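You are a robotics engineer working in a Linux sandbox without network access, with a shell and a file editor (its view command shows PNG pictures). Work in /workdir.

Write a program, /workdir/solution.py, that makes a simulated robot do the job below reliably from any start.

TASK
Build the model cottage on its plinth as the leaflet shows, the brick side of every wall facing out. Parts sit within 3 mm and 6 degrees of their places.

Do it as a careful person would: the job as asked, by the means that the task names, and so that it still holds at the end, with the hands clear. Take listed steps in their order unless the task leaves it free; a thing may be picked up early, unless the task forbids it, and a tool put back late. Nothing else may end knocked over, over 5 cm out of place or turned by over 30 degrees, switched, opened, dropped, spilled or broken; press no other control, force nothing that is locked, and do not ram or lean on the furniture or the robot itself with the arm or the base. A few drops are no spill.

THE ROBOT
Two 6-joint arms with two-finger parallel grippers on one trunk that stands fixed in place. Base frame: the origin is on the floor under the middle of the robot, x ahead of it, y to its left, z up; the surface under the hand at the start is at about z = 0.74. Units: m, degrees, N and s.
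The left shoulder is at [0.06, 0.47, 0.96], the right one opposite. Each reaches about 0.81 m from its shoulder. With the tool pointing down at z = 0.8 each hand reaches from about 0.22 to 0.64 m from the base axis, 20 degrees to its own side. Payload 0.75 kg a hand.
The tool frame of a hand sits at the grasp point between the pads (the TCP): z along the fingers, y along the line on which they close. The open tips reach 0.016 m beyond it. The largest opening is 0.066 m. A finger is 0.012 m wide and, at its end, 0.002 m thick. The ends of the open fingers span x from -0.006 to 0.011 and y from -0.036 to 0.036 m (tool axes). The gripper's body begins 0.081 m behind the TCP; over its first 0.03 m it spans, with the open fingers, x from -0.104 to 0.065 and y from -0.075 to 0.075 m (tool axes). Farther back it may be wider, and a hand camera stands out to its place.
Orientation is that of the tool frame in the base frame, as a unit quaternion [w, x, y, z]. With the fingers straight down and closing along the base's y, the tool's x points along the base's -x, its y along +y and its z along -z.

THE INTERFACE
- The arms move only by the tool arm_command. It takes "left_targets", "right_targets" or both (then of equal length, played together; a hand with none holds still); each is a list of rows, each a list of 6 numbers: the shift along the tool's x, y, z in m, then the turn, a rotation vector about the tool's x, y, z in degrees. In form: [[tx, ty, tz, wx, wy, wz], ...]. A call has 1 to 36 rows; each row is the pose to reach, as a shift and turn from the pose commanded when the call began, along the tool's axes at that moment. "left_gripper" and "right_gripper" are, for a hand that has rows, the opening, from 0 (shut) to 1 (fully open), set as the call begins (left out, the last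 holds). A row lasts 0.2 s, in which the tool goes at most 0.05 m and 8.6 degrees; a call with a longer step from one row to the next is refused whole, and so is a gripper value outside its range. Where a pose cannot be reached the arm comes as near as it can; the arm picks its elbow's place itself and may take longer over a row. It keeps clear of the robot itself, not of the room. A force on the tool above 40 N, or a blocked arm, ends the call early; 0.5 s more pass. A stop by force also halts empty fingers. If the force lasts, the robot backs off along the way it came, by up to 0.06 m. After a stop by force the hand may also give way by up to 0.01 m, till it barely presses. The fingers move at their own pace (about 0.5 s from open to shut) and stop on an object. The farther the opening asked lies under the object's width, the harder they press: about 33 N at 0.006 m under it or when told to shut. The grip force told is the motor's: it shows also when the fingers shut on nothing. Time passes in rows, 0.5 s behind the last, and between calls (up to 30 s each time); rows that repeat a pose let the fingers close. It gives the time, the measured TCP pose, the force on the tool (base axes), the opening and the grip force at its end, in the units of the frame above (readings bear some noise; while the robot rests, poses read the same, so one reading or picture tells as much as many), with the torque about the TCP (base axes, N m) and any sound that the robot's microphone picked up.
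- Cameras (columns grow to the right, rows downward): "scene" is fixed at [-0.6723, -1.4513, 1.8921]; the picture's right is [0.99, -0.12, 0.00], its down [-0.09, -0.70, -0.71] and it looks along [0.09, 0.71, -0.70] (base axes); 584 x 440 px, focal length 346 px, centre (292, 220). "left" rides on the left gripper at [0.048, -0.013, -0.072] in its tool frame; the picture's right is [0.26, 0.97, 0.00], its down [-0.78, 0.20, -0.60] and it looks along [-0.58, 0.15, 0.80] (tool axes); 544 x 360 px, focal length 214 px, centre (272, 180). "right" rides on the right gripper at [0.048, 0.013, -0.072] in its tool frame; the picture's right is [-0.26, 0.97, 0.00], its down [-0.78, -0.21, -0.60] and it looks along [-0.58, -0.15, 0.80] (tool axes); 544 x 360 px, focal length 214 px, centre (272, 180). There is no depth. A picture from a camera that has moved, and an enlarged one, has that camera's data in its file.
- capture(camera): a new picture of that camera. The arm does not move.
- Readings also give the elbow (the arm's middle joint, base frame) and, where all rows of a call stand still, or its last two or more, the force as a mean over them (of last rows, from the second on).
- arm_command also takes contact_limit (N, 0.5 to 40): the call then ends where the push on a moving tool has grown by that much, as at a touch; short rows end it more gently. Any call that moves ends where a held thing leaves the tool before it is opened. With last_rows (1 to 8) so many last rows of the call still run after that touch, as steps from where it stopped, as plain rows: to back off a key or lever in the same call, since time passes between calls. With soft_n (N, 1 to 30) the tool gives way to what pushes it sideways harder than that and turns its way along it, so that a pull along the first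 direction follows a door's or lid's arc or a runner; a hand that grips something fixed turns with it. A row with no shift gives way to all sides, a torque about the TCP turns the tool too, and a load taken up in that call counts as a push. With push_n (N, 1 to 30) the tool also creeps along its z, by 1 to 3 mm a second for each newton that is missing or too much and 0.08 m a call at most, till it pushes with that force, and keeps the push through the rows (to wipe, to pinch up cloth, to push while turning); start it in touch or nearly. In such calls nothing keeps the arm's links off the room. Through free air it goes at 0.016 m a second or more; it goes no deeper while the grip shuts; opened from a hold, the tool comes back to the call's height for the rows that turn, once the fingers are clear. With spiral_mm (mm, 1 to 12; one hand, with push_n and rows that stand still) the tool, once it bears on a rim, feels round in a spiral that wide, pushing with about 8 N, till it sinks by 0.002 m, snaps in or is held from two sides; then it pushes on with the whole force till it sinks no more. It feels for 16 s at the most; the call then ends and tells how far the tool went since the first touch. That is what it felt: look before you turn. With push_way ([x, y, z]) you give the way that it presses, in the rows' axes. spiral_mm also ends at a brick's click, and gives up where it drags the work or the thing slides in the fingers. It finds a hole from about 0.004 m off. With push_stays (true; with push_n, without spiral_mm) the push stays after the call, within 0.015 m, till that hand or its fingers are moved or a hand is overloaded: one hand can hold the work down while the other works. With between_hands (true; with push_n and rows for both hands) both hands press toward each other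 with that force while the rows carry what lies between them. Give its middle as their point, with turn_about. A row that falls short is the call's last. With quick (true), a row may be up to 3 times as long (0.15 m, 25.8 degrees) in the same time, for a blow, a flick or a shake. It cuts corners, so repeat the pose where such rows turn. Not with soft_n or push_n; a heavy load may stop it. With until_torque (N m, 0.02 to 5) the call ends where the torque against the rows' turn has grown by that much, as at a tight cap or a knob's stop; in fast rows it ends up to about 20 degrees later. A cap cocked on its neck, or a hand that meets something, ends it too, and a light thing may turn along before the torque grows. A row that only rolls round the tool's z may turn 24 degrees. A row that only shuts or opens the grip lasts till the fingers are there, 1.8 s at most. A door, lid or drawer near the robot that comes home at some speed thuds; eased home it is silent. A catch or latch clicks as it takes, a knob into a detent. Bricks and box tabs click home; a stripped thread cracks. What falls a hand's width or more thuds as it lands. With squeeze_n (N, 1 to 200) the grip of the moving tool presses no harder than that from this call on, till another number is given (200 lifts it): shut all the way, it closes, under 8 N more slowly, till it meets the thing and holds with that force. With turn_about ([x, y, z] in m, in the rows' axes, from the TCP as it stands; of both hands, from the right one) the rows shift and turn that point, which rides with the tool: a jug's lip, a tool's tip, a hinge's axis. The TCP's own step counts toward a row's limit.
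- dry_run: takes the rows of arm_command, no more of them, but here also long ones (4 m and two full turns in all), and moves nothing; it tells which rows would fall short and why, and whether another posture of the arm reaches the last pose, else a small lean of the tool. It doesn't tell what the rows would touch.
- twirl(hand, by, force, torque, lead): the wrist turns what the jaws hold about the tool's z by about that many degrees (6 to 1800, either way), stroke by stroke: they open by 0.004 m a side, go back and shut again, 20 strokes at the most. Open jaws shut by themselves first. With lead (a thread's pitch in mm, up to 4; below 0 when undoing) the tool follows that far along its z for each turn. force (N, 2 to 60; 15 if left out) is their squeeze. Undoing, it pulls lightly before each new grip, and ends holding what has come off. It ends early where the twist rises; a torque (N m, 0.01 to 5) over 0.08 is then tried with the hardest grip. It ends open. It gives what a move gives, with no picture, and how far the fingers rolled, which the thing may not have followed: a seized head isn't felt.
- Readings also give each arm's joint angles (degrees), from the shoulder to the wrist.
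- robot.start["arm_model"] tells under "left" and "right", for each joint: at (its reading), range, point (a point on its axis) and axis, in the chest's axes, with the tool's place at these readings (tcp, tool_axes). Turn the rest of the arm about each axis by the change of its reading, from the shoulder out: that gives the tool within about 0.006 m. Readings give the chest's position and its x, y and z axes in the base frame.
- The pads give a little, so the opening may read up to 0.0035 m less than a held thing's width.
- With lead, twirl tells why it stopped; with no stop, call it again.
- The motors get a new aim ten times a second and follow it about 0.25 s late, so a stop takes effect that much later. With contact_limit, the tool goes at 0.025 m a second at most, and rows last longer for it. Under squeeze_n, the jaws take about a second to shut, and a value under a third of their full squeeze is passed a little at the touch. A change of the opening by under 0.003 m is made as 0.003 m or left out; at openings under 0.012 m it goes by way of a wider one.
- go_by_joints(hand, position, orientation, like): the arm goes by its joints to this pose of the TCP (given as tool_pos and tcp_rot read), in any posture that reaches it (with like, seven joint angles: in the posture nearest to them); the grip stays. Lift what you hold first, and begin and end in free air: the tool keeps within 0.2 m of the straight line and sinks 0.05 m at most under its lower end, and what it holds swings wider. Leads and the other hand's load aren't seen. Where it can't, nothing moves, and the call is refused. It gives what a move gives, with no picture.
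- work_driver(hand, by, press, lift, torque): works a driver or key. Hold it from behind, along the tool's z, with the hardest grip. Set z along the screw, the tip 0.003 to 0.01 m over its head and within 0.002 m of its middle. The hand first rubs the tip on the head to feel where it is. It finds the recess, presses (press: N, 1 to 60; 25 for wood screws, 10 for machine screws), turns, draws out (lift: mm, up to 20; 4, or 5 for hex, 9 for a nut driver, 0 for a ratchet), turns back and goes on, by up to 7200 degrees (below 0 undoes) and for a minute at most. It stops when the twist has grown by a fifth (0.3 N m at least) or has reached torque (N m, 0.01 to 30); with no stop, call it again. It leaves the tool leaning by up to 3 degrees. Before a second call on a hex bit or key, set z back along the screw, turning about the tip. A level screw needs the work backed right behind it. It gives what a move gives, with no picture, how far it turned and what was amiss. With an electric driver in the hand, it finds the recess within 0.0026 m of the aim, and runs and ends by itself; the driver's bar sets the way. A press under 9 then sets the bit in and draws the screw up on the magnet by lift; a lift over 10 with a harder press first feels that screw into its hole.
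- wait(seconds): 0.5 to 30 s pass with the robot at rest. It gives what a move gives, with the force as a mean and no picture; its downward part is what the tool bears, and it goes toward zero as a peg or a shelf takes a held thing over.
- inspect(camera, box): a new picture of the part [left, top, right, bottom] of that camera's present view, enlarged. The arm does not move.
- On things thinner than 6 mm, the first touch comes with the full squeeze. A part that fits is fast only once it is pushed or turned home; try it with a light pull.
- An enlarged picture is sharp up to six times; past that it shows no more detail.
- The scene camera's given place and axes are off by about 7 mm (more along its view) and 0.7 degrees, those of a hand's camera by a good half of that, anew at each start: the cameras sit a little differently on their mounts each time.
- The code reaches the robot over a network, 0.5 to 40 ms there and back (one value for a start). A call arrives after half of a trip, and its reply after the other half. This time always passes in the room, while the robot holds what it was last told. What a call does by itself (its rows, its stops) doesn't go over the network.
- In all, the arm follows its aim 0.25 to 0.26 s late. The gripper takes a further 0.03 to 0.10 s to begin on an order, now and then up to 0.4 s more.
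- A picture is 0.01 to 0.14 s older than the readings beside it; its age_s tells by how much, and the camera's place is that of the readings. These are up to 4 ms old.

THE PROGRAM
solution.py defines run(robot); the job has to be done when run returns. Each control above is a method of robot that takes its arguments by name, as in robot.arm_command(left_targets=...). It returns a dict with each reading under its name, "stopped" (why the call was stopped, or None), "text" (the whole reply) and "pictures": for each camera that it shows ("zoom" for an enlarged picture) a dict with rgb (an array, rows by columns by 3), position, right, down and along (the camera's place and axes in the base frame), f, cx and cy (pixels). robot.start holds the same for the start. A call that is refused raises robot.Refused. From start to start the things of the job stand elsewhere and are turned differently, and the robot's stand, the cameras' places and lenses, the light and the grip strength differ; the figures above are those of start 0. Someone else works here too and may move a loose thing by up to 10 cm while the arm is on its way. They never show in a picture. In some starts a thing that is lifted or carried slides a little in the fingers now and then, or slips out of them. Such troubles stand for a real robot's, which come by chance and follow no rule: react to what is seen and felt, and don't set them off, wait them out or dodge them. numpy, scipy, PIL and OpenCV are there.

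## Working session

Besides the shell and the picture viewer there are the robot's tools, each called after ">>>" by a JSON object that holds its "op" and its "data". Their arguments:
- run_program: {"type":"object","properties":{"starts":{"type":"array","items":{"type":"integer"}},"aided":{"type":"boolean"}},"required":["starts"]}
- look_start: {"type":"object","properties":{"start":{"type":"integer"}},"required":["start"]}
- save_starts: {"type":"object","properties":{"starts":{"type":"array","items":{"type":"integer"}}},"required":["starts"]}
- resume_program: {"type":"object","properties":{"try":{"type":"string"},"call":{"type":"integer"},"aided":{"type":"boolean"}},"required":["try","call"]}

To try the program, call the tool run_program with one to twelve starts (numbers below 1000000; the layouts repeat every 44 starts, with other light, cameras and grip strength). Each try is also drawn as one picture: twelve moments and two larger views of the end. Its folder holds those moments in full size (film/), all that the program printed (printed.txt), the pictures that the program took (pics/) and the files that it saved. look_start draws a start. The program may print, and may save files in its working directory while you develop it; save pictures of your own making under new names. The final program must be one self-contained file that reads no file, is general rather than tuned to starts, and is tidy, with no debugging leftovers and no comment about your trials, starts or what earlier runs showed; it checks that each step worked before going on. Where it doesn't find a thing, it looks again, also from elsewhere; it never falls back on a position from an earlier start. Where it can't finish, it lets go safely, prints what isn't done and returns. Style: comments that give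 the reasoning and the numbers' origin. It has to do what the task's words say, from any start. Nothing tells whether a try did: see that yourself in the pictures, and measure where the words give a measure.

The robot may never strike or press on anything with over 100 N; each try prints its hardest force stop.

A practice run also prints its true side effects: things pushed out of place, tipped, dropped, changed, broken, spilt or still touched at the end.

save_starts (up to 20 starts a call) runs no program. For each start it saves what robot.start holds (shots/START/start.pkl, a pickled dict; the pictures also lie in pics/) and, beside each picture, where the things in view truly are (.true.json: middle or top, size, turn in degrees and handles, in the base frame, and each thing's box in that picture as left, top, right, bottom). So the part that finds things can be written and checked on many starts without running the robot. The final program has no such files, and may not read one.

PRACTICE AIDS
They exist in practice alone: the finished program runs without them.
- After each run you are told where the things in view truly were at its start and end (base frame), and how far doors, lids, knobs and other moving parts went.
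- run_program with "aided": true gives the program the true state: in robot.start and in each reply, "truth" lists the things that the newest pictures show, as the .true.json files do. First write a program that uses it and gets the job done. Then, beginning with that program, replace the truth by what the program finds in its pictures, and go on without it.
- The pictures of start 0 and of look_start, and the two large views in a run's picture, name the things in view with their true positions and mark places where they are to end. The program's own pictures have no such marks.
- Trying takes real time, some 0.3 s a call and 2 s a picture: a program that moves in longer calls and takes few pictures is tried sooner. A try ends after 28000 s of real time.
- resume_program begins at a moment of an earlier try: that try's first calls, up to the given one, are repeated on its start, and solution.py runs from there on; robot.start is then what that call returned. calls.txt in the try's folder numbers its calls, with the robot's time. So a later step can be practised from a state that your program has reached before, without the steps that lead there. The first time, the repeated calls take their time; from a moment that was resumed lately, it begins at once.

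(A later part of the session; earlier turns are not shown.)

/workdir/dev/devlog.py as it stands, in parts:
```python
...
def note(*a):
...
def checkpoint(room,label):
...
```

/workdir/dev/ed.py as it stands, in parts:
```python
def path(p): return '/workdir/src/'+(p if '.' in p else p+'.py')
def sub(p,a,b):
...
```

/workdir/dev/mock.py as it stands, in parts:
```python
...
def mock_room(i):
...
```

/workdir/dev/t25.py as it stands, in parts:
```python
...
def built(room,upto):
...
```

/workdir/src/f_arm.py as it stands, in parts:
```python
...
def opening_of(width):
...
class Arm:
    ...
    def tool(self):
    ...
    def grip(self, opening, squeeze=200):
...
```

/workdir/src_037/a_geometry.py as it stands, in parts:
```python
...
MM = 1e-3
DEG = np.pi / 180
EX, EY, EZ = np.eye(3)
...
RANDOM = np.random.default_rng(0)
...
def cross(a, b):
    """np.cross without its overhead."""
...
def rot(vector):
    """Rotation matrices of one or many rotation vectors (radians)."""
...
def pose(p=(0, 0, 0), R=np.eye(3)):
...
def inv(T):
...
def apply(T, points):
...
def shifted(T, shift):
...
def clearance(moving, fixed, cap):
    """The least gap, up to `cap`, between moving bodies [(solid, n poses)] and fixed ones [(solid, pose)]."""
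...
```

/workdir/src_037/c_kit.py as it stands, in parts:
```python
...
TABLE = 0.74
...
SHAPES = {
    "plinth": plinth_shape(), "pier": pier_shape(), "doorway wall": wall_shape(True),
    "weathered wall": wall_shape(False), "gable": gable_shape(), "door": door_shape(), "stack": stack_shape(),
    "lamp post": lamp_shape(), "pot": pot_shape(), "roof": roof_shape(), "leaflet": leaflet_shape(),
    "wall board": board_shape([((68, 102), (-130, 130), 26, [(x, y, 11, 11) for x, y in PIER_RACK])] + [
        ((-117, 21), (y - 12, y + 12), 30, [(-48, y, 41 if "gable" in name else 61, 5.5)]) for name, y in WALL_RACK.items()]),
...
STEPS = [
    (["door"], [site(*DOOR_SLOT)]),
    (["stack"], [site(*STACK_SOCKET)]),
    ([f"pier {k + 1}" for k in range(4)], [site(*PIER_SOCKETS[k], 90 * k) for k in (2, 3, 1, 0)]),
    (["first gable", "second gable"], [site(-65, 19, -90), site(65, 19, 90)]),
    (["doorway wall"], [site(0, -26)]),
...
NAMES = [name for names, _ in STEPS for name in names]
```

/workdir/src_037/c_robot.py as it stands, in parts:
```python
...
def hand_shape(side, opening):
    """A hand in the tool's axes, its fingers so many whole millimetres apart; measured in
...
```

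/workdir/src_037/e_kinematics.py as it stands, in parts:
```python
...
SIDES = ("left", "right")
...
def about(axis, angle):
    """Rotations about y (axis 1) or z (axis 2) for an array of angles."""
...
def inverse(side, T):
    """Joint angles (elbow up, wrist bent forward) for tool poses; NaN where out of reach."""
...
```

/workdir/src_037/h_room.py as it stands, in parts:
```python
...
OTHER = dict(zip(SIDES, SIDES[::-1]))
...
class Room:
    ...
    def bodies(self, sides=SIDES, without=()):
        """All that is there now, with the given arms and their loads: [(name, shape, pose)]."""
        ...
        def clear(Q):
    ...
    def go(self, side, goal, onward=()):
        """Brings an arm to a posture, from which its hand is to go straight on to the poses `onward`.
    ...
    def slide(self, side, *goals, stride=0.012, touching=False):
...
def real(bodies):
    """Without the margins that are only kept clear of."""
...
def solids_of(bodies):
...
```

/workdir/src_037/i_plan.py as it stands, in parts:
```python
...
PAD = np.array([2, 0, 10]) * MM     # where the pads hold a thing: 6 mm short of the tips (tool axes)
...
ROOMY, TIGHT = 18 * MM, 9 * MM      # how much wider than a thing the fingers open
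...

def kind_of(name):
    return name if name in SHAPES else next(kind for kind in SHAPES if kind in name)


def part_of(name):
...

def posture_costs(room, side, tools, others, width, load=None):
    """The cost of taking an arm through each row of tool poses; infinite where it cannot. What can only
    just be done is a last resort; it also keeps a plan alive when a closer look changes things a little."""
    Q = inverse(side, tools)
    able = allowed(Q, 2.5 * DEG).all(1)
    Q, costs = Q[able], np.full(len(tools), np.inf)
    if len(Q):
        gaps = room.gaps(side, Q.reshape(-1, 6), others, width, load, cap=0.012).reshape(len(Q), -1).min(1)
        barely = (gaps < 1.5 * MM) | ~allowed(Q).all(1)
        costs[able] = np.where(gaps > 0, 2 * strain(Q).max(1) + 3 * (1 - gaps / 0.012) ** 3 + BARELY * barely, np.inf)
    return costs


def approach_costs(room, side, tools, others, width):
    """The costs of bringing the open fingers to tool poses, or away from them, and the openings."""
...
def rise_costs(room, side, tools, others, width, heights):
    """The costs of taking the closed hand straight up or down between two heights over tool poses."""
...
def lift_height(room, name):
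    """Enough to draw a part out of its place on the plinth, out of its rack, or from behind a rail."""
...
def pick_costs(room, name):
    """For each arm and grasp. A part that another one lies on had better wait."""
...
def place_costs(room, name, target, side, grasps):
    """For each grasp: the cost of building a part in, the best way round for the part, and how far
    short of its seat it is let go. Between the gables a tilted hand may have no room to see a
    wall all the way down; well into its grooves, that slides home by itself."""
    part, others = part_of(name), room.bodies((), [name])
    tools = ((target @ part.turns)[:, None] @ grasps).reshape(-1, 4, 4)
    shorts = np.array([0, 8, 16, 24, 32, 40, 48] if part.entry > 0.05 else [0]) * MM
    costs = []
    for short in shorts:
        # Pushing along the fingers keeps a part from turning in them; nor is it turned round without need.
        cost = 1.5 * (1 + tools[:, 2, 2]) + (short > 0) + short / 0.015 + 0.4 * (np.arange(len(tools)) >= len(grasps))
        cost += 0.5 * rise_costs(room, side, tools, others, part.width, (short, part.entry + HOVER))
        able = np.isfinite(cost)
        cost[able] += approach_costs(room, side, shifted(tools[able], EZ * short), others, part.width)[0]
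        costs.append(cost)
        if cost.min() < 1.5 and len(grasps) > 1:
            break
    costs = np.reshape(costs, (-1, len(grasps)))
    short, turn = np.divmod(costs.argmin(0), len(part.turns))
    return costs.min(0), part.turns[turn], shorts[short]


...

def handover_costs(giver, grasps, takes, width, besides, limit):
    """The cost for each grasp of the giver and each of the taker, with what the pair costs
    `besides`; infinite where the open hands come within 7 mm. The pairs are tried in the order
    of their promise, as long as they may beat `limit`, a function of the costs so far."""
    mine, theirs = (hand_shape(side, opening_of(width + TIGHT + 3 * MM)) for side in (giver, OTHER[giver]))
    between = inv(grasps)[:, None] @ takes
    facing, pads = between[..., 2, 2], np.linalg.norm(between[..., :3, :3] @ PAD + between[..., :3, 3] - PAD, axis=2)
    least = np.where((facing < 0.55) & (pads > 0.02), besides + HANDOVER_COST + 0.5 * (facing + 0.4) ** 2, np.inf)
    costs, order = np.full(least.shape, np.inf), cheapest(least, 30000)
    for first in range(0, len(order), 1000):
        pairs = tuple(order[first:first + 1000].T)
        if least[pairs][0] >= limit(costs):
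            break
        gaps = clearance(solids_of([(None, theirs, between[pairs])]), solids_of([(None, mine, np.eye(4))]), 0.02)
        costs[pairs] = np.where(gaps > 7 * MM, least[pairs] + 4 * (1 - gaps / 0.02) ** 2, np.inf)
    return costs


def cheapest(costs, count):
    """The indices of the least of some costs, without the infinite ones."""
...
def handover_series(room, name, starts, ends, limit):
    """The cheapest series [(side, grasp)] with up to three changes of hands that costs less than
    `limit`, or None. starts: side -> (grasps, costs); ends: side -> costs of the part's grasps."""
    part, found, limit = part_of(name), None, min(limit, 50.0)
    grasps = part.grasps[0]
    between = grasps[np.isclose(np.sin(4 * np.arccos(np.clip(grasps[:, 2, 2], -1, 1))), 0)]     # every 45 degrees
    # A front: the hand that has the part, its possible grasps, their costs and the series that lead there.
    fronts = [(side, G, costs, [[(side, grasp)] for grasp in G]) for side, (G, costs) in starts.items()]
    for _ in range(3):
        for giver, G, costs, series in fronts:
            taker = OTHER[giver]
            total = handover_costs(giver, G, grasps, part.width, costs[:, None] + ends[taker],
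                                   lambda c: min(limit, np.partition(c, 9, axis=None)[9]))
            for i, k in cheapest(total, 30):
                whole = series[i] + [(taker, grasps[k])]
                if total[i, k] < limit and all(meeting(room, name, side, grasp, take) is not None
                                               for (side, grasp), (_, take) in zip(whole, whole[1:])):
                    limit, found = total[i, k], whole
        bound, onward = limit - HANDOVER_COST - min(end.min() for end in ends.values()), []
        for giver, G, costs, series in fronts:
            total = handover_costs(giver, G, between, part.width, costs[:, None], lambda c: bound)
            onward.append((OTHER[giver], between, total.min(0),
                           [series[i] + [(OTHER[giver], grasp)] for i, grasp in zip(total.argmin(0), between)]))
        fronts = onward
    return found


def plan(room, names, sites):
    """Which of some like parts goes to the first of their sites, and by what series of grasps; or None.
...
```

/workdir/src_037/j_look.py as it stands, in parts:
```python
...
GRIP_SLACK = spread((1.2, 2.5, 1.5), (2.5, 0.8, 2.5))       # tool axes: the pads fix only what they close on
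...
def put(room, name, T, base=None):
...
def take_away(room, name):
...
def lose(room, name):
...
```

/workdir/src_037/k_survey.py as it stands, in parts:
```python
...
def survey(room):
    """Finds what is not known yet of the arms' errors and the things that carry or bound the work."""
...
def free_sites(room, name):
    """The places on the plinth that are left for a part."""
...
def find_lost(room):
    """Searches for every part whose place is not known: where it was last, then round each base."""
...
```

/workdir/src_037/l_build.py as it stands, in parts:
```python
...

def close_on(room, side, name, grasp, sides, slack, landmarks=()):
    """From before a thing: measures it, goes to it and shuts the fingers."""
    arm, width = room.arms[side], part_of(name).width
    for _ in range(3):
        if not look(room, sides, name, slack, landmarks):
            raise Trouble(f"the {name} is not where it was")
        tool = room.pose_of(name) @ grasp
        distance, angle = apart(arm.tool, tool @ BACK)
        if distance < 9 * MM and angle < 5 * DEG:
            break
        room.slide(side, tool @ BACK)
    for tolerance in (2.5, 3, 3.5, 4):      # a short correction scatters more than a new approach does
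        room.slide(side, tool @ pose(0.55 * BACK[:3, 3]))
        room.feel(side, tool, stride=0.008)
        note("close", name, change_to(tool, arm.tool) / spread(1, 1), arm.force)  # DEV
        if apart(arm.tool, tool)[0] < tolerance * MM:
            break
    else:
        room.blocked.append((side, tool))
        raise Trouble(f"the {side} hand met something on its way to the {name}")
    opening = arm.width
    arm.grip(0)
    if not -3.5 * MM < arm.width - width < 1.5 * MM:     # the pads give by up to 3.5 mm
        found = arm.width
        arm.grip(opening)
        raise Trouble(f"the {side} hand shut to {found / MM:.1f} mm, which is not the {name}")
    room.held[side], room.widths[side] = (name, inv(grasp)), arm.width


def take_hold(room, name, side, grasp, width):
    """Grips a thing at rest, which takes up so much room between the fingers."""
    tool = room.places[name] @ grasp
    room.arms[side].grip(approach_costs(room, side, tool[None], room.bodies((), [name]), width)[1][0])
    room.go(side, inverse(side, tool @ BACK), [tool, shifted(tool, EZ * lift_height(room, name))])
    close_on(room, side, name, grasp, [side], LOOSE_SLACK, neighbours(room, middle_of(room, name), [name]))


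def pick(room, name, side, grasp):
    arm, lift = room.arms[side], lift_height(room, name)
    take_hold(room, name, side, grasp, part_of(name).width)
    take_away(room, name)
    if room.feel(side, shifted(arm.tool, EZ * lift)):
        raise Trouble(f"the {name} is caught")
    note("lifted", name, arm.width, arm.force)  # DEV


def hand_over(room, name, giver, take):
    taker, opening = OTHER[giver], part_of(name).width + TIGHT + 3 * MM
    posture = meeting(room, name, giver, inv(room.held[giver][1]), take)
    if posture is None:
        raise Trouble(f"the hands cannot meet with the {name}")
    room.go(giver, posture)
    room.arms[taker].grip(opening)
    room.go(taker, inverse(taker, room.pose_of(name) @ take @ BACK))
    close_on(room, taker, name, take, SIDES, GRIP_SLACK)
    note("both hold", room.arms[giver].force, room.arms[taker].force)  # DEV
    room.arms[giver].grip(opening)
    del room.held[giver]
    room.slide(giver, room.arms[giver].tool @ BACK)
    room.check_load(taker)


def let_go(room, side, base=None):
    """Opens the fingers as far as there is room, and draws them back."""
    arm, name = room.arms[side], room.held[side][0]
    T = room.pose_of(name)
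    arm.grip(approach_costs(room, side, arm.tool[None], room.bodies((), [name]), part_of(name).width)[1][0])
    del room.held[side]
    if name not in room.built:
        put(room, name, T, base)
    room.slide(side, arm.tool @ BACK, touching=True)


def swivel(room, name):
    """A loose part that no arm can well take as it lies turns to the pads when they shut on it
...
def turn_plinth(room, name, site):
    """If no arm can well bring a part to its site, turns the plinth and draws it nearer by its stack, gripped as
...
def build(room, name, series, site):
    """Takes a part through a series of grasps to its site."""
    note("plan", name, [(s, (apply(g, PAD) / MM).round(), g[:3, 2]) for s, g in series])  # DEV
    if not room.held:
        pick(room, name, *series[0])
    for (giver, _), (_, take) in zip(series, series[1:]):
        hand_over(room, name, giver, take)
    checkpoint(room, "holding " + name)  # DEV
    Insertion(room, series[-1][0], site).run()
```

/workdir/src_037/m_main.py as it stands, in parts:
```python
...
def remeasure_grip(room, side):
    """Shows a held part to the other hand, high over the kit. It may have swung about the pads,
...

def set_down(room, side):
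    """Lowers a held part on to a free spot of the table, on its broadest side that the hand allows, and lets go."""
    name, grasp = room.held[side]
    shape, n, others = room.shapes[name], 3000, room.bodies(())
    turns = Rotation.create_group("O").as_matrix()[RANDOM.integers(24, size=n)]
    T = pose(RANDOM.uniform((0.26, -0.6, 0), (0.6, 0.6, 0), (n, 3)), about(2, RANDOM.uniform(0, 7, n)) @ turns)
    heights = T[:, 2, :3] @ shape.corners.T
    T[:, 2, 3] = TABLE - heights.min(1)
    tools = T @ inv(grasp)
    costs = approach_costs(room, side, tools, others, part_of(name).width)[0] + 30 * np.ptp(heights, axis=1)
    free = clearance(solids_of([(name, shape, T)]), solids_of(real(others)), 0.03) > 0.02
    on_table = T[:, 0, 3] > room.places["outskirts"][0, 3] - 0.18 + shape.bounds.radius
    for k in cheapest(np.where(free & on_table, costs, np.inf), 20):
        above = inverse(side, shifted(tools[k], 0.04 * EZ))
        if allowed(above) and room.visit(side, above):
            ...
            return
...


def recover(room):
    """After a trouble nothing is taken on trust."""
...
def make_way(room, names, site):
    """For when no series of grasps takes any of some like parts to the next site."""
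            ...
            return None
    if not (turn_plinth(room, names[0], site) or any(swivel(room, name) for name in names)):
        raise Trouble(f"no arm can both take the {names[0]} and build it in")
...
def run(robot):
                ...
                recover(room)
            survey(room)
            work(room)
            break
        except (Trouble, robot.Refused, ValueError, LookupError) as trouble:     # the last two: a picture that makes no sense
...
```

```bash
cd /workdir/dev; cat ed.py; python - <<'E'
from ed import *
sub('i_plan.py','''

def kind_of(name):''','''
# Where a thin part that lies flat can be pinched by its edges: x, z, the way that the fingers close (degrees
# from x) and the width between them.
PINCHES = {"door": [(0, z, 0, 32) for z in (2, 24, 47)],
           "doorway wall": [(-47.3, 14, 0, 22.3), (-47.3, 38, 0, 22.3), (-22, 63, 90, 18)],
           "gable": [(x, 78.5, 90, 14) for x in (-48.5, 48.5)],
           "weathered wall": [(52 * u, 36 + 29.5 * v, -45 * u * v, 33) for u in (-1, 1) for v in (-1, 1)]}


def kind_of(name):''')
sub('i_plan.py','''def posture_costs(''','''def span(room, side, name):
    """How far apart the fingers are when a hand holds a part; it may have it by its edges now."""
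    return max(part_of(name).width, room.arms[side].width * (side in room.held))


def posture_costs(''')
sub('i_plan.py','''    costs = []
    for short in shorts:
''','''    pinched = (kind_of(name) in PINCHES) & (np.abs(grasps[:, 1, 1]) < 0.7)       # too weak a hold to build with
    costs = []
    for short in shorts:
''')
sub('i_plan.py','''    return costs.min(0), part.turns[turn], shorts[short]''','''    return np.where(pinched, np.inf, costs.min(0)), part.turns[turn], shorts[short]''')
sub('i_plan.py','''def handover_costs(giver, grasps, takes, width, besides, limit):''','''def handover_costs(room, name, giver, grasps, takes, besides, limit):''')
sub('i_plan.py','''hand_shape(side, opening_of(width + TIGHT + 3 * MM)) for side in (giver, OTHER[giver]))''','''hand_shape(side, opening_of(span(room, side, name) + TIGHT + 3 * MM)) for side in (giver, OTHER[giver]))''')
sub('i_plan.py','''handover_costs(giver, G, grasps, part.width, costs[:, None] + ends[taker],''','''handover_costs(room, name, giver, G, grasps, costs[:, None] + ends[taker],''')
sub('i_plan.py','''handover_costs(giver, G, between, part.width, costs[:, None],''','''handover_costs(room, name, giver, G, between, costs[:, None],''')
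sub('i_plan.py','''    part, found, limit = part_of(name), None, min(limit, 50.0)
    grasps = part.grasps[0]
''','''    grasps, found, limit = part_of(name).grasps[0], None, min(limit, 50.0)
''')
sub('l_build.py','''def close_on(room, side, name, grasp, sides, slack, landmarks=()):
    """From before a thing: measures it, goes to it and shuts the fingers."""
    arm, width = room.arms[side], part_of(name).width
''','''def close_on(room, side, name, grasp, width, sides, slack, landmarks=()):
    """From before a thing: measures it, goes to it and shuts the fingers, which find it `width` wide at most."""
    arm = room.arms[side]
''')
sub('l_build.py','''    if not -3.5 * MM < arm.width - width < 1.5 * MM:     # the pads give by up to 3.5 mm''','''    if not part_of(name).width - 3.5 * MM < arm.width < width + 1.5 * MM:     # the pads give by up to 3.5 mm''')
sub('l_build.py','''    close_on(room, side, name, grasp, [side], LOOSE''','''    close_on(room, side, name, grasp, width, [side], LOOSE''')
sub('l_build.py','''def pick(room, name, side, grasp):
    arm, lift = room.arms[side], lift_height(room, name)
    take_hold(room, name, side, grasp, part_of(name).width)
''','''def pick(room, name, side, grasp, width):
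    arm, lift = room.arms[side], lift_height(room, name)
    take_hold(room, name, side, grasp, width)
''')
sub('l_build.py','''        pick(room, name, *series[0])''','''        pick(room, name, *series[0], part_of(name).width)''')
sub('l_build.py','''    taker, opening = OTHER[giver], part_of(name).width + TIGHT + 3 * MM
''','''    taker, width, play = OTHER[giver], part_of(name).width, TIGHT + 3 * MM
''')
sub('l_build.py','''    room.arms[taker].grip(opening)''','''    room.arms[taker].grip(width + play)''')
sub('l_build.py','''take, SIDES, GRIP_SLACK)''','''take, width, SIDES, GRIP_SLACK)''')
sub('l_build.py','''    room.arms[giver].grip(opening)''','''    room.arms[giver].grip(span(room, giver, name) + play)''')
sub('l_build.py','''room.bodies((), [name]), part_of(name).width)[1][0])
    del room.held[side]''','''room.bodies((), [name]), span(room, side, name))[1][0])
    del room.held[side]''')
sub('m_main.py','''others, part_of(name).width)[0] + 30''','''others, span(room, side, name))[0] + 30''')
sub('m_main.py','''def set_down(room, side):''','''def pinch_up(room, name):
    """A thin part that lies flat offers no faces, so the fingertips take it by its edges, a millimetre
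    over what it lies on; the other hand will take it from there. Tells whether they did."""
    T, options, tip = room.places[name], [], PAD + 6 * MM * EZ
    inward, tilts = -np.sign(T[2, 1]) * EY, np.arange(-45, 46, 15) * DEG
    for (x, z, angle, width), sign, side in itertools.product(PINCHES.get(kind_of(name), ()), (-1, 1), SIDES):
        closing = sign * rot(-EY * angle * DEG) @ EX
        R = np.c_[cross(closing, inward), closing, inward] @ about(1, tilts)
        grasps = pose(((x, 0, z) + np.outer(2 - 5 * np.abs(np.sin(tilts)), inward)) * MM - R @ tip, R)
        tools = shifted(T @ grasps, 3 * MM * EZ)      # the tips may well touch down
        costs = (approach_costs(room, side, tools, room.bodies(()), width * MM)[0] + 4 * np.abs(tilts) + RANDOM.exponential(0.5 * room.setbacks) +
                 0.5 * rise_costs(room, side, tools, room.bodies((), [name]), width * MM, (0, lift_height(room, name))))
        options.append((costs.min(), side, grasps[costs.argmin()], width * MM))
    cost, side, grasp, width = min(options, key=lambda option: option[0], default=[np.inf] * 4)
    note("pinch", name, cost, side, width, T[:3], [round(o[0], 1) for o in options])  # DEV
    if np.isfinite(cost):
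        note("  at", apply(grasp, tip) / MM, (T @ grasp)[:3, 2])  # DEV
        pick(room, name, side, grasp, width)
        remeasure_grip(room, side)
    return np.isfinite(cost)


def set_down(room, side):''')
sub('m_main.py','''    if not (turn_plinth(room, names[0], site) or any(swivel(room, name) for name in names)):''','''    if not (turn_plinth(room, names[0], site) or any(swivel(room, name) or pinch_up(room, name) for name in names)):''')
E
cat t22.py; cat cp.py; cat world.py | head -60
```

```text
def path(p): return '/workdir/src/'+(p if '.' in p else p+'.py')
def sub(p,a,b):
    p=path(p); s=open(p).read(); assert s.count(a)>=1,(p,a); open(p,'w').write(s.replace(a,b))
def cut(p,a,b,new):
    p=path(p); s=open(p).read(); i=s.index(a); j=s.index(b,i) if b else len(s); open(p,'w').write(s[:i]+new+s[j:])
from mock import *
from i_plan import *
from j_look import put

for i in map(int,sys.argv[1:]):
    room=mock_room(i); room.bases={n:"wall board" for n in room.places if n in NAMES and "pier" not in n}; line=f'{i:2d} '; t0=time.time()
    for names,sites in STEPS:
        names=[n for n in names if n in room.places]; sites=list(sites)[:len(names)]
        while names:
            T=room.places['plinth']@sites[0]
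            try: n,series=plan(room,names,sites)
            except TypeError:
                n=names[0]; G=PARTS[kind_of(n)].grasps[0]
                line+=f"{n[:4]}:FAIL({pick_costs(room,n).min():.0f},{min(place_costs(room,n,T,s,G)[0].min() for s in SIDES):.0f}) "
            else:
                side,g=series[-1]; c,turn,sh=(x[0] for x in place_costs(room,n,T,side,g[None])); T=T@turn; tilt=np.arccos(-(T@g)[2,2].clip(-1,1))/DEG
                line+=f"{n[:2]}:{''.join(s[0] for s,_ in series).upper()}{tilt:.0f}{'^%d'%(sh*1e3) if sh else ''}{'/%.0f'%c if c>2.5 else ''} "
            room.places[n]=T; names.remove(n); sites.pop(0)
    print(line,f'{time.time()-t0:.0f}s',flush=True)
from mock import *
import m_main
from m_main import *
def load_cp(path,start=0):
    room=restore(Mock(start%44),path,vars(m_main))
    for side,arm in room.arms.items():
        def follow(path,stride=.03,touching=False,arm=arm,**kw):
            arm.reading=np.array(path[-1])-arm.offsets; arm.guess_aim()
        arm.follow=follow
    return room
"""true poses of the things from the saved starts (development only)"""
from util import *
from h_room import *
import truth
NAMES={'cottage plinth':'plinth','doorway wall':'doorway wall','weathered wall':'weathered wall','model door':'door','chimney stack':'stack','model lamp post':'lamp post','slate roof':'roof','chimney pot':'pot','wall parts board':'wall board','roof parts board':'roof board','corner pier':'pier','gable wall':'gable'}
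def true_pose(kind,t):
    R=rot(EZ*t['yaw']*DEG); sh=SHAPES[kind]
    if t['tilt']>3: R=R@rot(EY*t['tilt']*DEG)
    return pose(np.array(t['centre'])-R@sh.middle,R)
def true_places(i):
    P={};S={}
    for n,ts in truth.things(i%44).items():
        if n not in NAMES: continue
        k=NAMES[n]
        for j,t in enumerate(sorted(ts,key=lambda t:t['centre'][0])):
            name=k if k not in('pier','gable') else f'pier {j+1}' if k=='pier' else ('first gable','second gable')[j]
            P[name]=true_pose(k,t); S[name]=SHAPES[k]
    for n,xy,z in (('pot',(.099,-.013),.008),('lamp post',(-.021,-.085),.026)):
        if n not in P: P[n]=P['roof board']@pose([*xy,z]); S[n]=SHAPES[n]
    m=(P['wall board'][:3,3]+P['roof board'][:3,3])/2
    m[2]=TABLE; P['outskirts']=pose(m); S['outskirts']=OUTSKIRTS; P['leaflet']=pose(m)@upright(.198,0,0,-90*DEG); S['leaflet']=SHAPES['leaflet']
    return P,S
def wire(o,bodies,gain=.7,col=(0,255,0)):
    V=View(o,'c',np.eye(4),np.eye(4),None); im=(255*(o['rgb'][:,:,::-1]/255.)**gain).astype(np.uint8).copy()
    for n,sh,T in bodies:
        for s in sh.solids:
            on=np.abs(s.corners@s.planes[:,:3].T+s.planes[:,3])<1e-6; px,d=V.project(o['cam'],apply(T,s.corners))
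            for a,b in zip(*np.nonzero(np.triu(on@on.T.astype(int)>=2,1))):
                if min(d[a],d[b])>.02: cv2.line(im,tuple((px[a]*16).astype(int)),tuple((px[b]*16).astype(int)),col,1,cv2.LINE_AA,4)
    return cv2.rotate(im,cv2.ROTATE_180)
```

```bash
cd /workdir/dev; cat mock.py | head -50; cat > v3.py <<'E'
from mock import *
import m_main
from m_main import *
m_main.note=lambda *a:None
got={}
def fake_pick(room,name,side,grasp,width):
    got.update(side=side,grasp=grasp,width=width)
m_main.pick=fake_pick; m_main.remeasure_grip=lambda *a:None
rng=np.random.default_rng(int(sys.argv[1]))
for trial in range(int(sys.argv[2])):
    i=int(rng.integers(44)); room=mock_room(i); room.bases={n:"wall board" for n in room.places if n in NAMES and "pier" not in n}
    name=['door','doorway wall','first gable','weathered wall'][trial%4]
    for names,sites in STEPS:
        if name in names: break
        for n,s in zip(names,sites): put(room,n,room.places['plinth']@s,'plinth'); room.built[n]=s
    shape=SHAPES[kind_of(name)]; take_away(room,name)
    while True:
        R=about(2,rng.uniform(0,7))@rot(EX*rng.choice([-1,1])*np.pi/2)
        c=np.r_[room.places['plinth'][:2,3]+rng.uniform((-.17,-.3),(.17,.3)),TABLE+.0035]
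        T=pose(c-R@shape.middle,R)
        if c[0]>room.places['outskirts'][0,3]-.16 and clearance(solids_of([(name,shape,T[None])]),solids_of(real(room.bodies(()))),.01)[0]>0.001: break
    put(room,name,T); t0=time.time(); got.clear()
    ok=pinch_up(room,name); line=f'{i} {name} {c[:2].round(2)} {ok} {time.time()-t0:.1f}s'
    if ok:
        side=got['side']; room.held[side]=(name,inv(got['grasp'])); room.arms[side].width=got['width']-2*MM; take_away(room,name)
        t0=time.time(); r=plan(room,[name],free_sites(room,name))
        line+=f" tilt {np.arccos(-(T@got['grasp'])[2,2].clip(-1,1))/DEG:.0f} series {r and ''.join(s[0] for s,_ in r[1])} {time.time()-t0:.1f}s"
    print(line,flush=True)
E
export OMP_NUM_THREADS=1; (timeout 500 python v3.py 1 16 > /tmp/a.txt 2>&1 &  timeout 500 python v3.py 2 16 > /tmp/b.txt 2>&1; wait); cat /tmp/a.txt /tmp/b.txt | sort -k2,3
```

```text
"""a robot without physics or pictures, for trying the planning offline"""
from world import *
class Refused(Exception): pass
class Mock:
    Refused=Refused
    def __init__(s,i):
        s.start=pickle.load(open(f'/workdir/shots/{i}/start.pkl','rb')); s.calls=0; s.rows=0
def mock_room(i):
    room=Room(Mock(i)); P,S=true_places(i); room.places.update(P); room.shapes.update(S)
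    for side,arm in room.arms.items():
        def follow(path,stride=.03,touching=False,arm=arm,**kw):
            arm.robot.rows+=len(arm.aims(path,stride)); arm.robot.calls+=1; arm.reading=np.array(path[-1]); arm.guess_aim()
        arm.follow=follow
    return room
14 door [ 0.27 -0.14] True 0.1s tilt 0 series rl 0.1s
20 door [ 0.31 -0.06] True 0.2s tilt 0 series rl 0.2s
36 door [ 0.39 -0.09] True 0.1s tilt 0 series rl 0.2s
6 door [ 0.42 -0.13] True 0.1s tilt 0 series rlr 0.1s
32 door [0.29 0.04] True 0.2s tilt 0 series lr 0.1s
23 door [0.34 0.07] True 0.2s tilt 0 series lr 0.1s
36 door [0.39 0.02] True 0.1s tilt 0 series lr 0.0s
37 door [0.52 0.03] False 0.1s
14 doorway wall [ 0.57 -0.01] False 0.1s
16 doorway wall [0.35 0.06] True 0.2s tilt 0 series lr 1.8s
24 doorway wall [ 0.54 -0.04] False 0.1s
26 doorway wall [0.59 0.02] False 0.1s
28 doorway wall [ 0.55 -0.02] False 0.1s
39 doorway wall [ 0.31 -0.09] True 0.3s tilt 0 series rl 2.4s
39 doorway wall [ 0.34 -0.06] True 0.1s tilt 0 series rl 1.7s
43 doorway wall [ 0.28 -0.02] True 0.3s tilt 0 series rl 3.8s
24 first gable [ 0.25 -0.07] False 0.1s
25 first gable [0.27 0.13] True 0.1s tilt 15 series lrl 0.2s
31 first gable [0.27 0.08] True 0.1s tilt 0 series lrl 0.3s
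36 first gable [0.38 0.01] True 0.0s tilt 0 series lrl 0.1s
42 first gable [ 0.27 -0.  ] True 0.1s tilt 0 series rl 0.2s
43 first gable [ 0.28 -0.03] True 0.1s tilt 0 series rl 0.2s
6 first gable [ 0.39 -0.09] True 0.1s tilt 0 series rlr 0.3s
6 first gable [ 0.39 -0.1 ] True 0.0s tilt 0 series rl 0.1s
14 weathered wall [0.28 0.05] True 0.2s tilt 0 series lr 1.5s
17 weathered wall [0.3  0.06] True 0.3s tilt 0 series lrl 0.7s
30 weathered wall [ 0.29 -0.02] True 0.3s tilt 0 series rl 1.1s
32 weathered wall [0.26 0.07] True 0.2s tilt 15 series lr 0.6s
38 weathered wall [0.28 0.08] True 0.3s tilt 0 series lr 2.1s
39 weathered wall [ 0.31 -0.08] True 0.2s tilt 0 series rl 1.3s
43 weathered wall [ 0.28 -0.01] True 0.2s tilt 0 series rlr 0.4s
8 weathered wall [0.26 0.09] True 0.2s tilt 0 series lr 1.4s
```

```bash
cd /workdir/dev; cat > exp.py <<'E'
"""drops thin parts flat and tries to get them back (development only)"""
import types, traceback
from devlog import *
def experiment(room,G):
    g=types.SimpleNamespace(**G); np=g.np
    k=int(os.getcwd().split('start')[-1])
    order=[['weathered wall','first gable'],['first gable','weathered wall'],['doorway wall','weathered wall'],['door','second gable']][(k//44)%4]
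    g.find_lost(room)
    for name in order:
        try:
            note('=== EXPERIMENT',name)
            part=g.part_of(name); costs=g.pick_costs(room,name); shape=part.shape; n=1500; best=None
            others=room.bodies((),[name])
            for a,i in g.cheapest(costs,12):
                side,grasp=g.SIDES[a],part.grasps[0][i]
                R=g.about(2,g.RANDOM.uniform(0,7,n))@g.about(0,g.RANDOM.choice([-1,1],n)*g.RANDOM.uniform(30,50,n)*g.DEG)
                c=np.c_[room.places['plinth'][:2,3]+g.RANDOM.uniform((-.17,-.06),(-.14,.06),(n,2)),np.zeros(n)]
                T=g.pose(c-R@shape.middle,R); T[:,2,3]=g.TABLE+.012-(T[:,2,:3]@shape.corners.T).min(1)
                cost=g.approach_costs(room,side,T@grasp,others,part.width+.02)[0]+costs[a,i]
                cost[g.clearance(g.solids_of([(name,shape,T)]),g.solids_of(g.real(others)),.03)<.012]=np.inf
                if best is None or cost.min()<best[0]: best=cost.min(),side,grasp,T[cost.argmin()]
            cost,side,grasp,T=best; note('drop plan',cost,side,T[:3,3])
            g.pick(room,name,side,grasp,part.width)
            room.go(side,g.inverse(side,g.shifted(T@grasp,.03*g.EZ))); room.slide(side,T@grasp)
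            room.arms[side].grip(.045); del room.held[side]; room.lost[name]=T
            room.slide(side,room.arms[side].tool@g.BACK,touching=True)
        except g.Trouble as t:
            note('SETUP TROUBLE',t); return
        for attempt in range(3):
            try:
                if attempt: g.recover(room)
                g.find_lost(room); checkpoint(room,'found '+name)
                sites=g.free_sites(room,name)
                chosen=g.plan(room,[name],sites)
                if not chosen:
                    g.make_way(room,[name],sites[0]); chosen=g.plan(room,[name],sites)
                series=chosen[1]; note('series',[s for s,_ in series])
                if not room.held: g.pick(room,name,*series[0],part.width)
                for (giver,_),(_,take) in zip(series,series[1:2]): g.hand_over(room,name,giver,take)
                side=next(iter(room.held)); g.remeasure_grip(room,side); note('=== GOT',name,room.arms[side].width)
                if name!=order[-1]:
                    g.set_down(room,side); g.lose(room,name); g.find_lost(room)
                break
            except (g.Trouble,TypeError) as t:
                note('TROUBLE',traceback.format_exc()[-300:]); room.setbacks+=1
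        room.setbacks=0
    raise SystemExit('experiment over')
E
python - <<'E'
from ed import *
sub('m_main.py','''            survey(room)
''','''            survey(room)
            if os.path.exists("/workdir/dev/exp.on"): __import__("exp").experiment(room, globals())  # DEV
''')
E
touch exp.on; cd ..; python dev/make.py dev; python -c "import solution"
```

```text
(no output)
```

>>> {"op": "run_program", "data": {"starts": [388,433,476,521], "aided": true}}

```text
start 388: the program ran to its end; ended at 1342 s after 428 calls; force stops 0; side effects: none; picture: runs/038_start388/film.png
truly, at the start (base frame, m): cottage plinth middle [0.546, -0.027, 0.753], turned -96.0 degrees; corner pier middle [0.402, 0.144, 0.794], turned -89.0 degrees; corner pier middle [0.474, 0.145, 0.794], turned -89.0 degrees; corner pier middle [0.546, 0.146, 0.794], turned -89.0 degrees; corner pier middle [0.671, 0.197, 0.783], turned -50.0 degrees; doorway wall middle [0.393, 0.277, 0.786], turned -89.0 degrees; weathered wall middle [0.458, 0.278, 0.786], turned -89.0 degrees; gable wall middle [0.533, 0.279, 0.81], turned -89.0 degrees; gable wall middle [0.608, 0.28, 0.81], turned -89.0 degrees; model door middle [0.444, -0.219, 0.79], turned -89.0 degrees; chimney stack middle [0.447, -0.389, 0.839], turned -89.0 degrees; model lamp post middle [0.445, -0.284, 0.799], turned -89.0 degrees; slate roof middle [0.59, -0.281, 0.784], turned -89.0 degrees; wall parts board middle [0.509, 0.231, 0.755], turned -89.0 degrees
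truly, at the end (base frame, m): cottage plinth middle [0.546, -0.027, 0.753], turned -96.0 degrees; corner pier middle [0.602, -0.098, 0.795], turned 85.0 degrees; corner pier middle [0.474, 0.145, 0.794], turned -89.0 degrees; corner pier middle [0.403, -0.11, 0.783], turned -124.0 degrees; corner pier middle [0.671, 0.197, 0.783], turned -50.0 degrees; doorway wall middle [0.393, 0.277, 0.786], turned -89.0 degrees; weathered wall middle [0.548, 0.448, 0.776], turned -92.0 degrees; gable wall middle [0.533, 0.279, 0.81], turned -89.0 degrees; gable wall middle [0.608, 0.28, 0.81], turned -89.0 degrees; model door middle [0.529, -0.003, 0.79], turned -96.0 degrees; chimney stack middle [0.561, -0.058, 0.84], turned -95.0 degrees; model lamp post middle [0.445, -0.284, 0.799], turned -89.0 degrees; slate roof middle [0.59, -0.281, 0.784], turned -89.0 degrees; chimney pot middle [0.52, -0.403, 0.76], turned -89.0 degrees; folded t-shirt middle [0.52, -0.613, 0.771], turned -89.0 degrees
Trouble: the left hand met something on its way to the pier 3.
Trouble: Non-positive determinant (left-handed or null coordinate frame) in rotation matrix 0: [[ 0.77  0.31 -0.56]
 [-0.43  0.9  -0.1 ]
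 [ 0.    0.    0.  ]]..
Trouble: Non-positive determinant (left-handed or null coordinate frame) in rotation matrix 0: [[-0.59  0.8   0.03]
 [-0.65 -0.5   0.57]
 [ 0.    0.    0.  ]]..
Trouble: Non-positive determinant (left-handed or null coordinate frame) in rotation matrix 0: [[ 0.75 -0.39  0.53]
 [ 0.63  0.22 -0.74]
 [ 0.    0.    0.  ]]..
Trouble: Non-positive determinant (left-handed or null coordinate frame) in rotation matrix 0: [[-0.88  0.08  0.47]
 [ 0.08 -0.94  0.32]
 [ 0.    0.    0.  ]]..
Trouble: Non-positive determinant (left-handed or null coordinate frame) in rotation matrix 0: [[-0.51  0.86 -0.04]
 [-0.72 -0.41  0.57]
 [ 0.    0.    0.  ]]..
Not built in: pier 2, pier 3, pier 4, first gable, second gable, doorway wall, weathered wall, roof, lamp post, pot.

start 433: the program ran to its end; ended at 1667 s after 488 calls; force stops 0; side effects: cot pier3 on the floor; picture: runs/038_start433/film.png
truly, at the start (base frame, m): cottage plinth middle [0.531, -0.093, 0.753], turned -90.0 degrees; corner pier middle [0.411, -0.009, 0.752], turned -155.0 degrees; corner pier middle [0.474, 0.1, 0.794], turned -90.0 degrees; corner pier middle [0.546, 0.1, 0.794], turned -90.0 degrees; corner pier middle [0.673, 0.175, 0.783], turned -23.0 degrees; doorway wall middle [0.395, 0.233, 0.786], turned -90.0 degrees; weathered wall middle [0.46, 0.233, 0.786], turned -90.0 degrees; gable wall middle [0.535, 0.233, 0.81], turned -90.0 degrees; gable wall middle [0.61, 0.233, 0.81], turned -90.0 degrees; model door middle [0.408, -0.278, 0.79], turned -90.0 degrees; chimney stack middle [0.408, -0.448, 0.839], turned -90.0 degrees; model lamp post middle [0.408, -0.343, 0.799], turned -90.0 degrees; slate roof middle [0.553, -0.342, 0.784],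 turned -90.0 degrees; wall parts board middle [0.51, 0.185, 0.755], turned -90.0 degrees; roof parts board middle [0.493, -0.363, 0.753], turned -90.0 degrees
truly, at the end (base frame, m): cottage plinth middle [0.531, -0.093, 0.753], turned -90.0 degrees; corner pier middle [0.594, -0.158, 0.795], turned 90.0 degrees; corner pier middle [0.594, -0.028, 0.795], turned 180.0 degrees; corner pier middle [0.546, 0.1, 0.794], turned -90.0 degrees; corner pier middle [0.51, 0.476, 0.012], turned 158.0 degrees; doorway wall middle [0.395, 0.233, 0.786], turned -90.0 degrees; weathered wall middle [0.46, 0.233, 0.786], turned -90.0 degrees; gable wall middle [0.469, 0.443, 0.79], turned -70.0 degrees; gable wall middle [0.61, 0.233, 0.81], turned -90.0 degrees; model door middle [0.513, -0.071, 0.79], turned -90.0 degrees; chimney stack middle [0.549, -0.123, 0.84], turned -91.0 degrees; model lamp post middle [0.408, -0.343, 0.799], turned -90.0 degrees; slate roof middle [0.553, -0.342, 0.784], turned -90.0 degrees; roof parts board middle [0.493, -0.363, 0.753], turned -90.0 degrees
Trouble: a straight move is out of the right arm's reach.
Trouble: the pier 4 is not where it was.
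Trouble: the pier 4 is not where it was.
Trouble: the pier 4 is not where it was.
Trouble: the pier 4 is not where it was.
Trouble: the pier 4 is not where it was.
Not built in: pier 2, pier 4, first gable, second gable, doorway wall, weathered wall, roof, lamp post, pot.

start 476: the program ran to its end; ended at 1104 s after 305 calls; force stops 0; side effects: none; picture: runs/038_start476/film.png
truly, at the start (base frame, m): cottage plinth middle [0.546, -0.027, 0.753], turned -96.0 degrees; corner pier middle [0.402, 0.144, 0.794], turned -89.0 degrees; corner pier middle [0.474, 0.145, 0.794], turned -89.0 degrees; corner pier middle [0.546, 0.146, 0.794], turned -89.0 degrees; corner pier middle [0.671, 0.197, 0.783], turned -50.0 degrees; doorway wall middle [0.393, 0.277, 0.786], turned -89.0 degrees; weathered wall middle [0.458, 0.278, 0.786], turned -89.0 degrees; gable wall middle [0.533, 0.279, 0.81], turned -89.0 degrees; gable wall middle [0.608, 0.28, 0.81], turned -89.0 degrees; model door middle [0.444, -0.219, 0.79], turned -89.0 degrees; chimney stack middle [0.447, -0.389, 0.839], turned -89.0 degrees; model lamp post middle [0.445, -0.284, 0.799], turned -89.0 degrees; slate roof middle [0.59, -0.281, 0.784], turned -89.0 degrees; chimney pot middle [0.52, -0.403, 0.76], turned -89.0 degrees; roof parts board middle [0.53, -0.303, 0.753], turned -89.0 degrees; wall parts board middle [0.509, 0.231, 0.755], turned -89.0 degrees
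truly, at the end (base frame, m): cottage plinth middle [0.546, -0.027, 0.753], turned -96.0 degrees; corner pier middle [0.402, 0.144, 0.794], turned -89.0 degrees; corner pier middle [0.474, 0.145, 0.794], turned -89.0 degrees; corner pier middle [0.546, 0.146, 0.794], turned -89.0 degrees; corner pier middle [0.671, 0.197, 0.783], turned -50.0 degrees; doorway wall middle [0.417, 0.437, 0.776], turned 115.0 degrees; weathered wall middle [0.458, 0.278, 0.786], turned -89.0 degrees; gable wall middle [0.533, 0.279, 0.81], turned -89.0 degrees; gable wall middle [0.608, 0.28, 0.81], turned -89.0 degrees; model door middle [0.444, -0.219, 0.79], turned -89.0 degrees; chimney stack middle [0.447, -0.389, 0.839], turned -89.0 degrees; model lamp post middle [0.445, -0.284, 0.799], turned -89.0 degrees; slate roof middle [0.59, -0.281, 0.784], turned -89.0 degrees; chimney pot middle [0.52, -0.403, 0.76], turned -89.0 degrees
Trouble: Non-positive determinant (left-handed or null coordinate frame) in rotation matrix 0: [[ 0.24 -0.95  0.2 ]
 [-0.4   0.1   0.91]
 [ 0.    0.    0.  ]]..
Trouble: 'doorway wall'.
Trouble: 'doorway wall'.
Trouble: 'doorway wall'.
Trouble: 'doorway wall'.
Trouble: 'doorway wall'.
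Not built in: door, stack, pier 1, pier 2, pier 3, pier 4, first gable, second gable, doorway wall, weathered wall, roof, lamp post, pot.

start 521: the program ran to its end; ended at 1540 s after 536 calls; force stops 0; side effects: none; picture: runs/038_start521/film.png
truly, at the start (base frame, m): cottage plinth middle [0.531, -0.093, 0.753], turned -90.0 degrees; corner pier middle [0.411, -0.009, 0.752], turned -155.0 degrees; corner pier middle [0.474, 0.1, 0.794], turned -90.0 degrees; corner pier middle [0.546, 0.1, 0.794], turned -90.0 degrees; corner pier middle [0.673, 0.175, 0.783], turned -23.0 degrees; doorway wall middle [0.395, 0.233, 0.786], turned -90.0 degrees; weathered wall middle [0.46, 0.233, 0.786], turned -90.0 degrees; gable wall middle [0.535, 0.233, 0.81], turned -90.0 degrees; gable wall middle [0.61, 0.233, 0.81], turned -90.0 degrees; model door middle [0.408, -0.278, 0.79], turned -90.0 degrees; chimney stack middle [0.408, -0.448, 0.839], turned -90.0 degrees; model lamp post middle [0.408, -0.343, 0.799], turned -90.0 degrees; slate roof middle [0.553, -0.342, 0.784], turned -90.0 degrees; wall parts board middle [0.51, 0.185, 0.755], turned -90.0 degrees; roof parts board middle [0.493, -0.363, 0.753], turned -90.0 degrees
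truly, at the end (base frame, m): cottage plinth middle [0.531, -0.093, 0.753], turned -90.0 degrees; corner pier middle [0.594, -0.159, 0.794], turned 90.0 degrees; corner pier middle [0.594, -0.028, 0.794], turned 179.0 degrees; corner pier middle [0.505, -0.028, 0.794], turned -90.0 degrees; corner pier middle [0.504, -0.158, 0.794], turned -1.0 degrees; doorway wall middle [0.504, -0.092, 0.802], turned -90.0 degrees; weathered wall middle [0.594, -0.094, 0.802], turned 90.0 degrees; gable wall middle [0.549, -0.028, 0.826], turned 180.0 degrees; gable wall middle [0.548, -0.158, 0.826], turned -1.0 degrees; chimney stack middle [0.549, -0.123, 0.84], turned -91.0 degrees; model lamp post middle [0.463, -0.181, 0.799], turned -91.0 degrees; slate roof middle [0.548, -0.093, 0.866], turned -90.0 degrees; chimney pot middle [0.549, -0.123, 0.931], turned -90.0 degrees; roof parts board middle [0.492, -0.363, 0.753], turned -90.0 degrees
The cottage is built.
```

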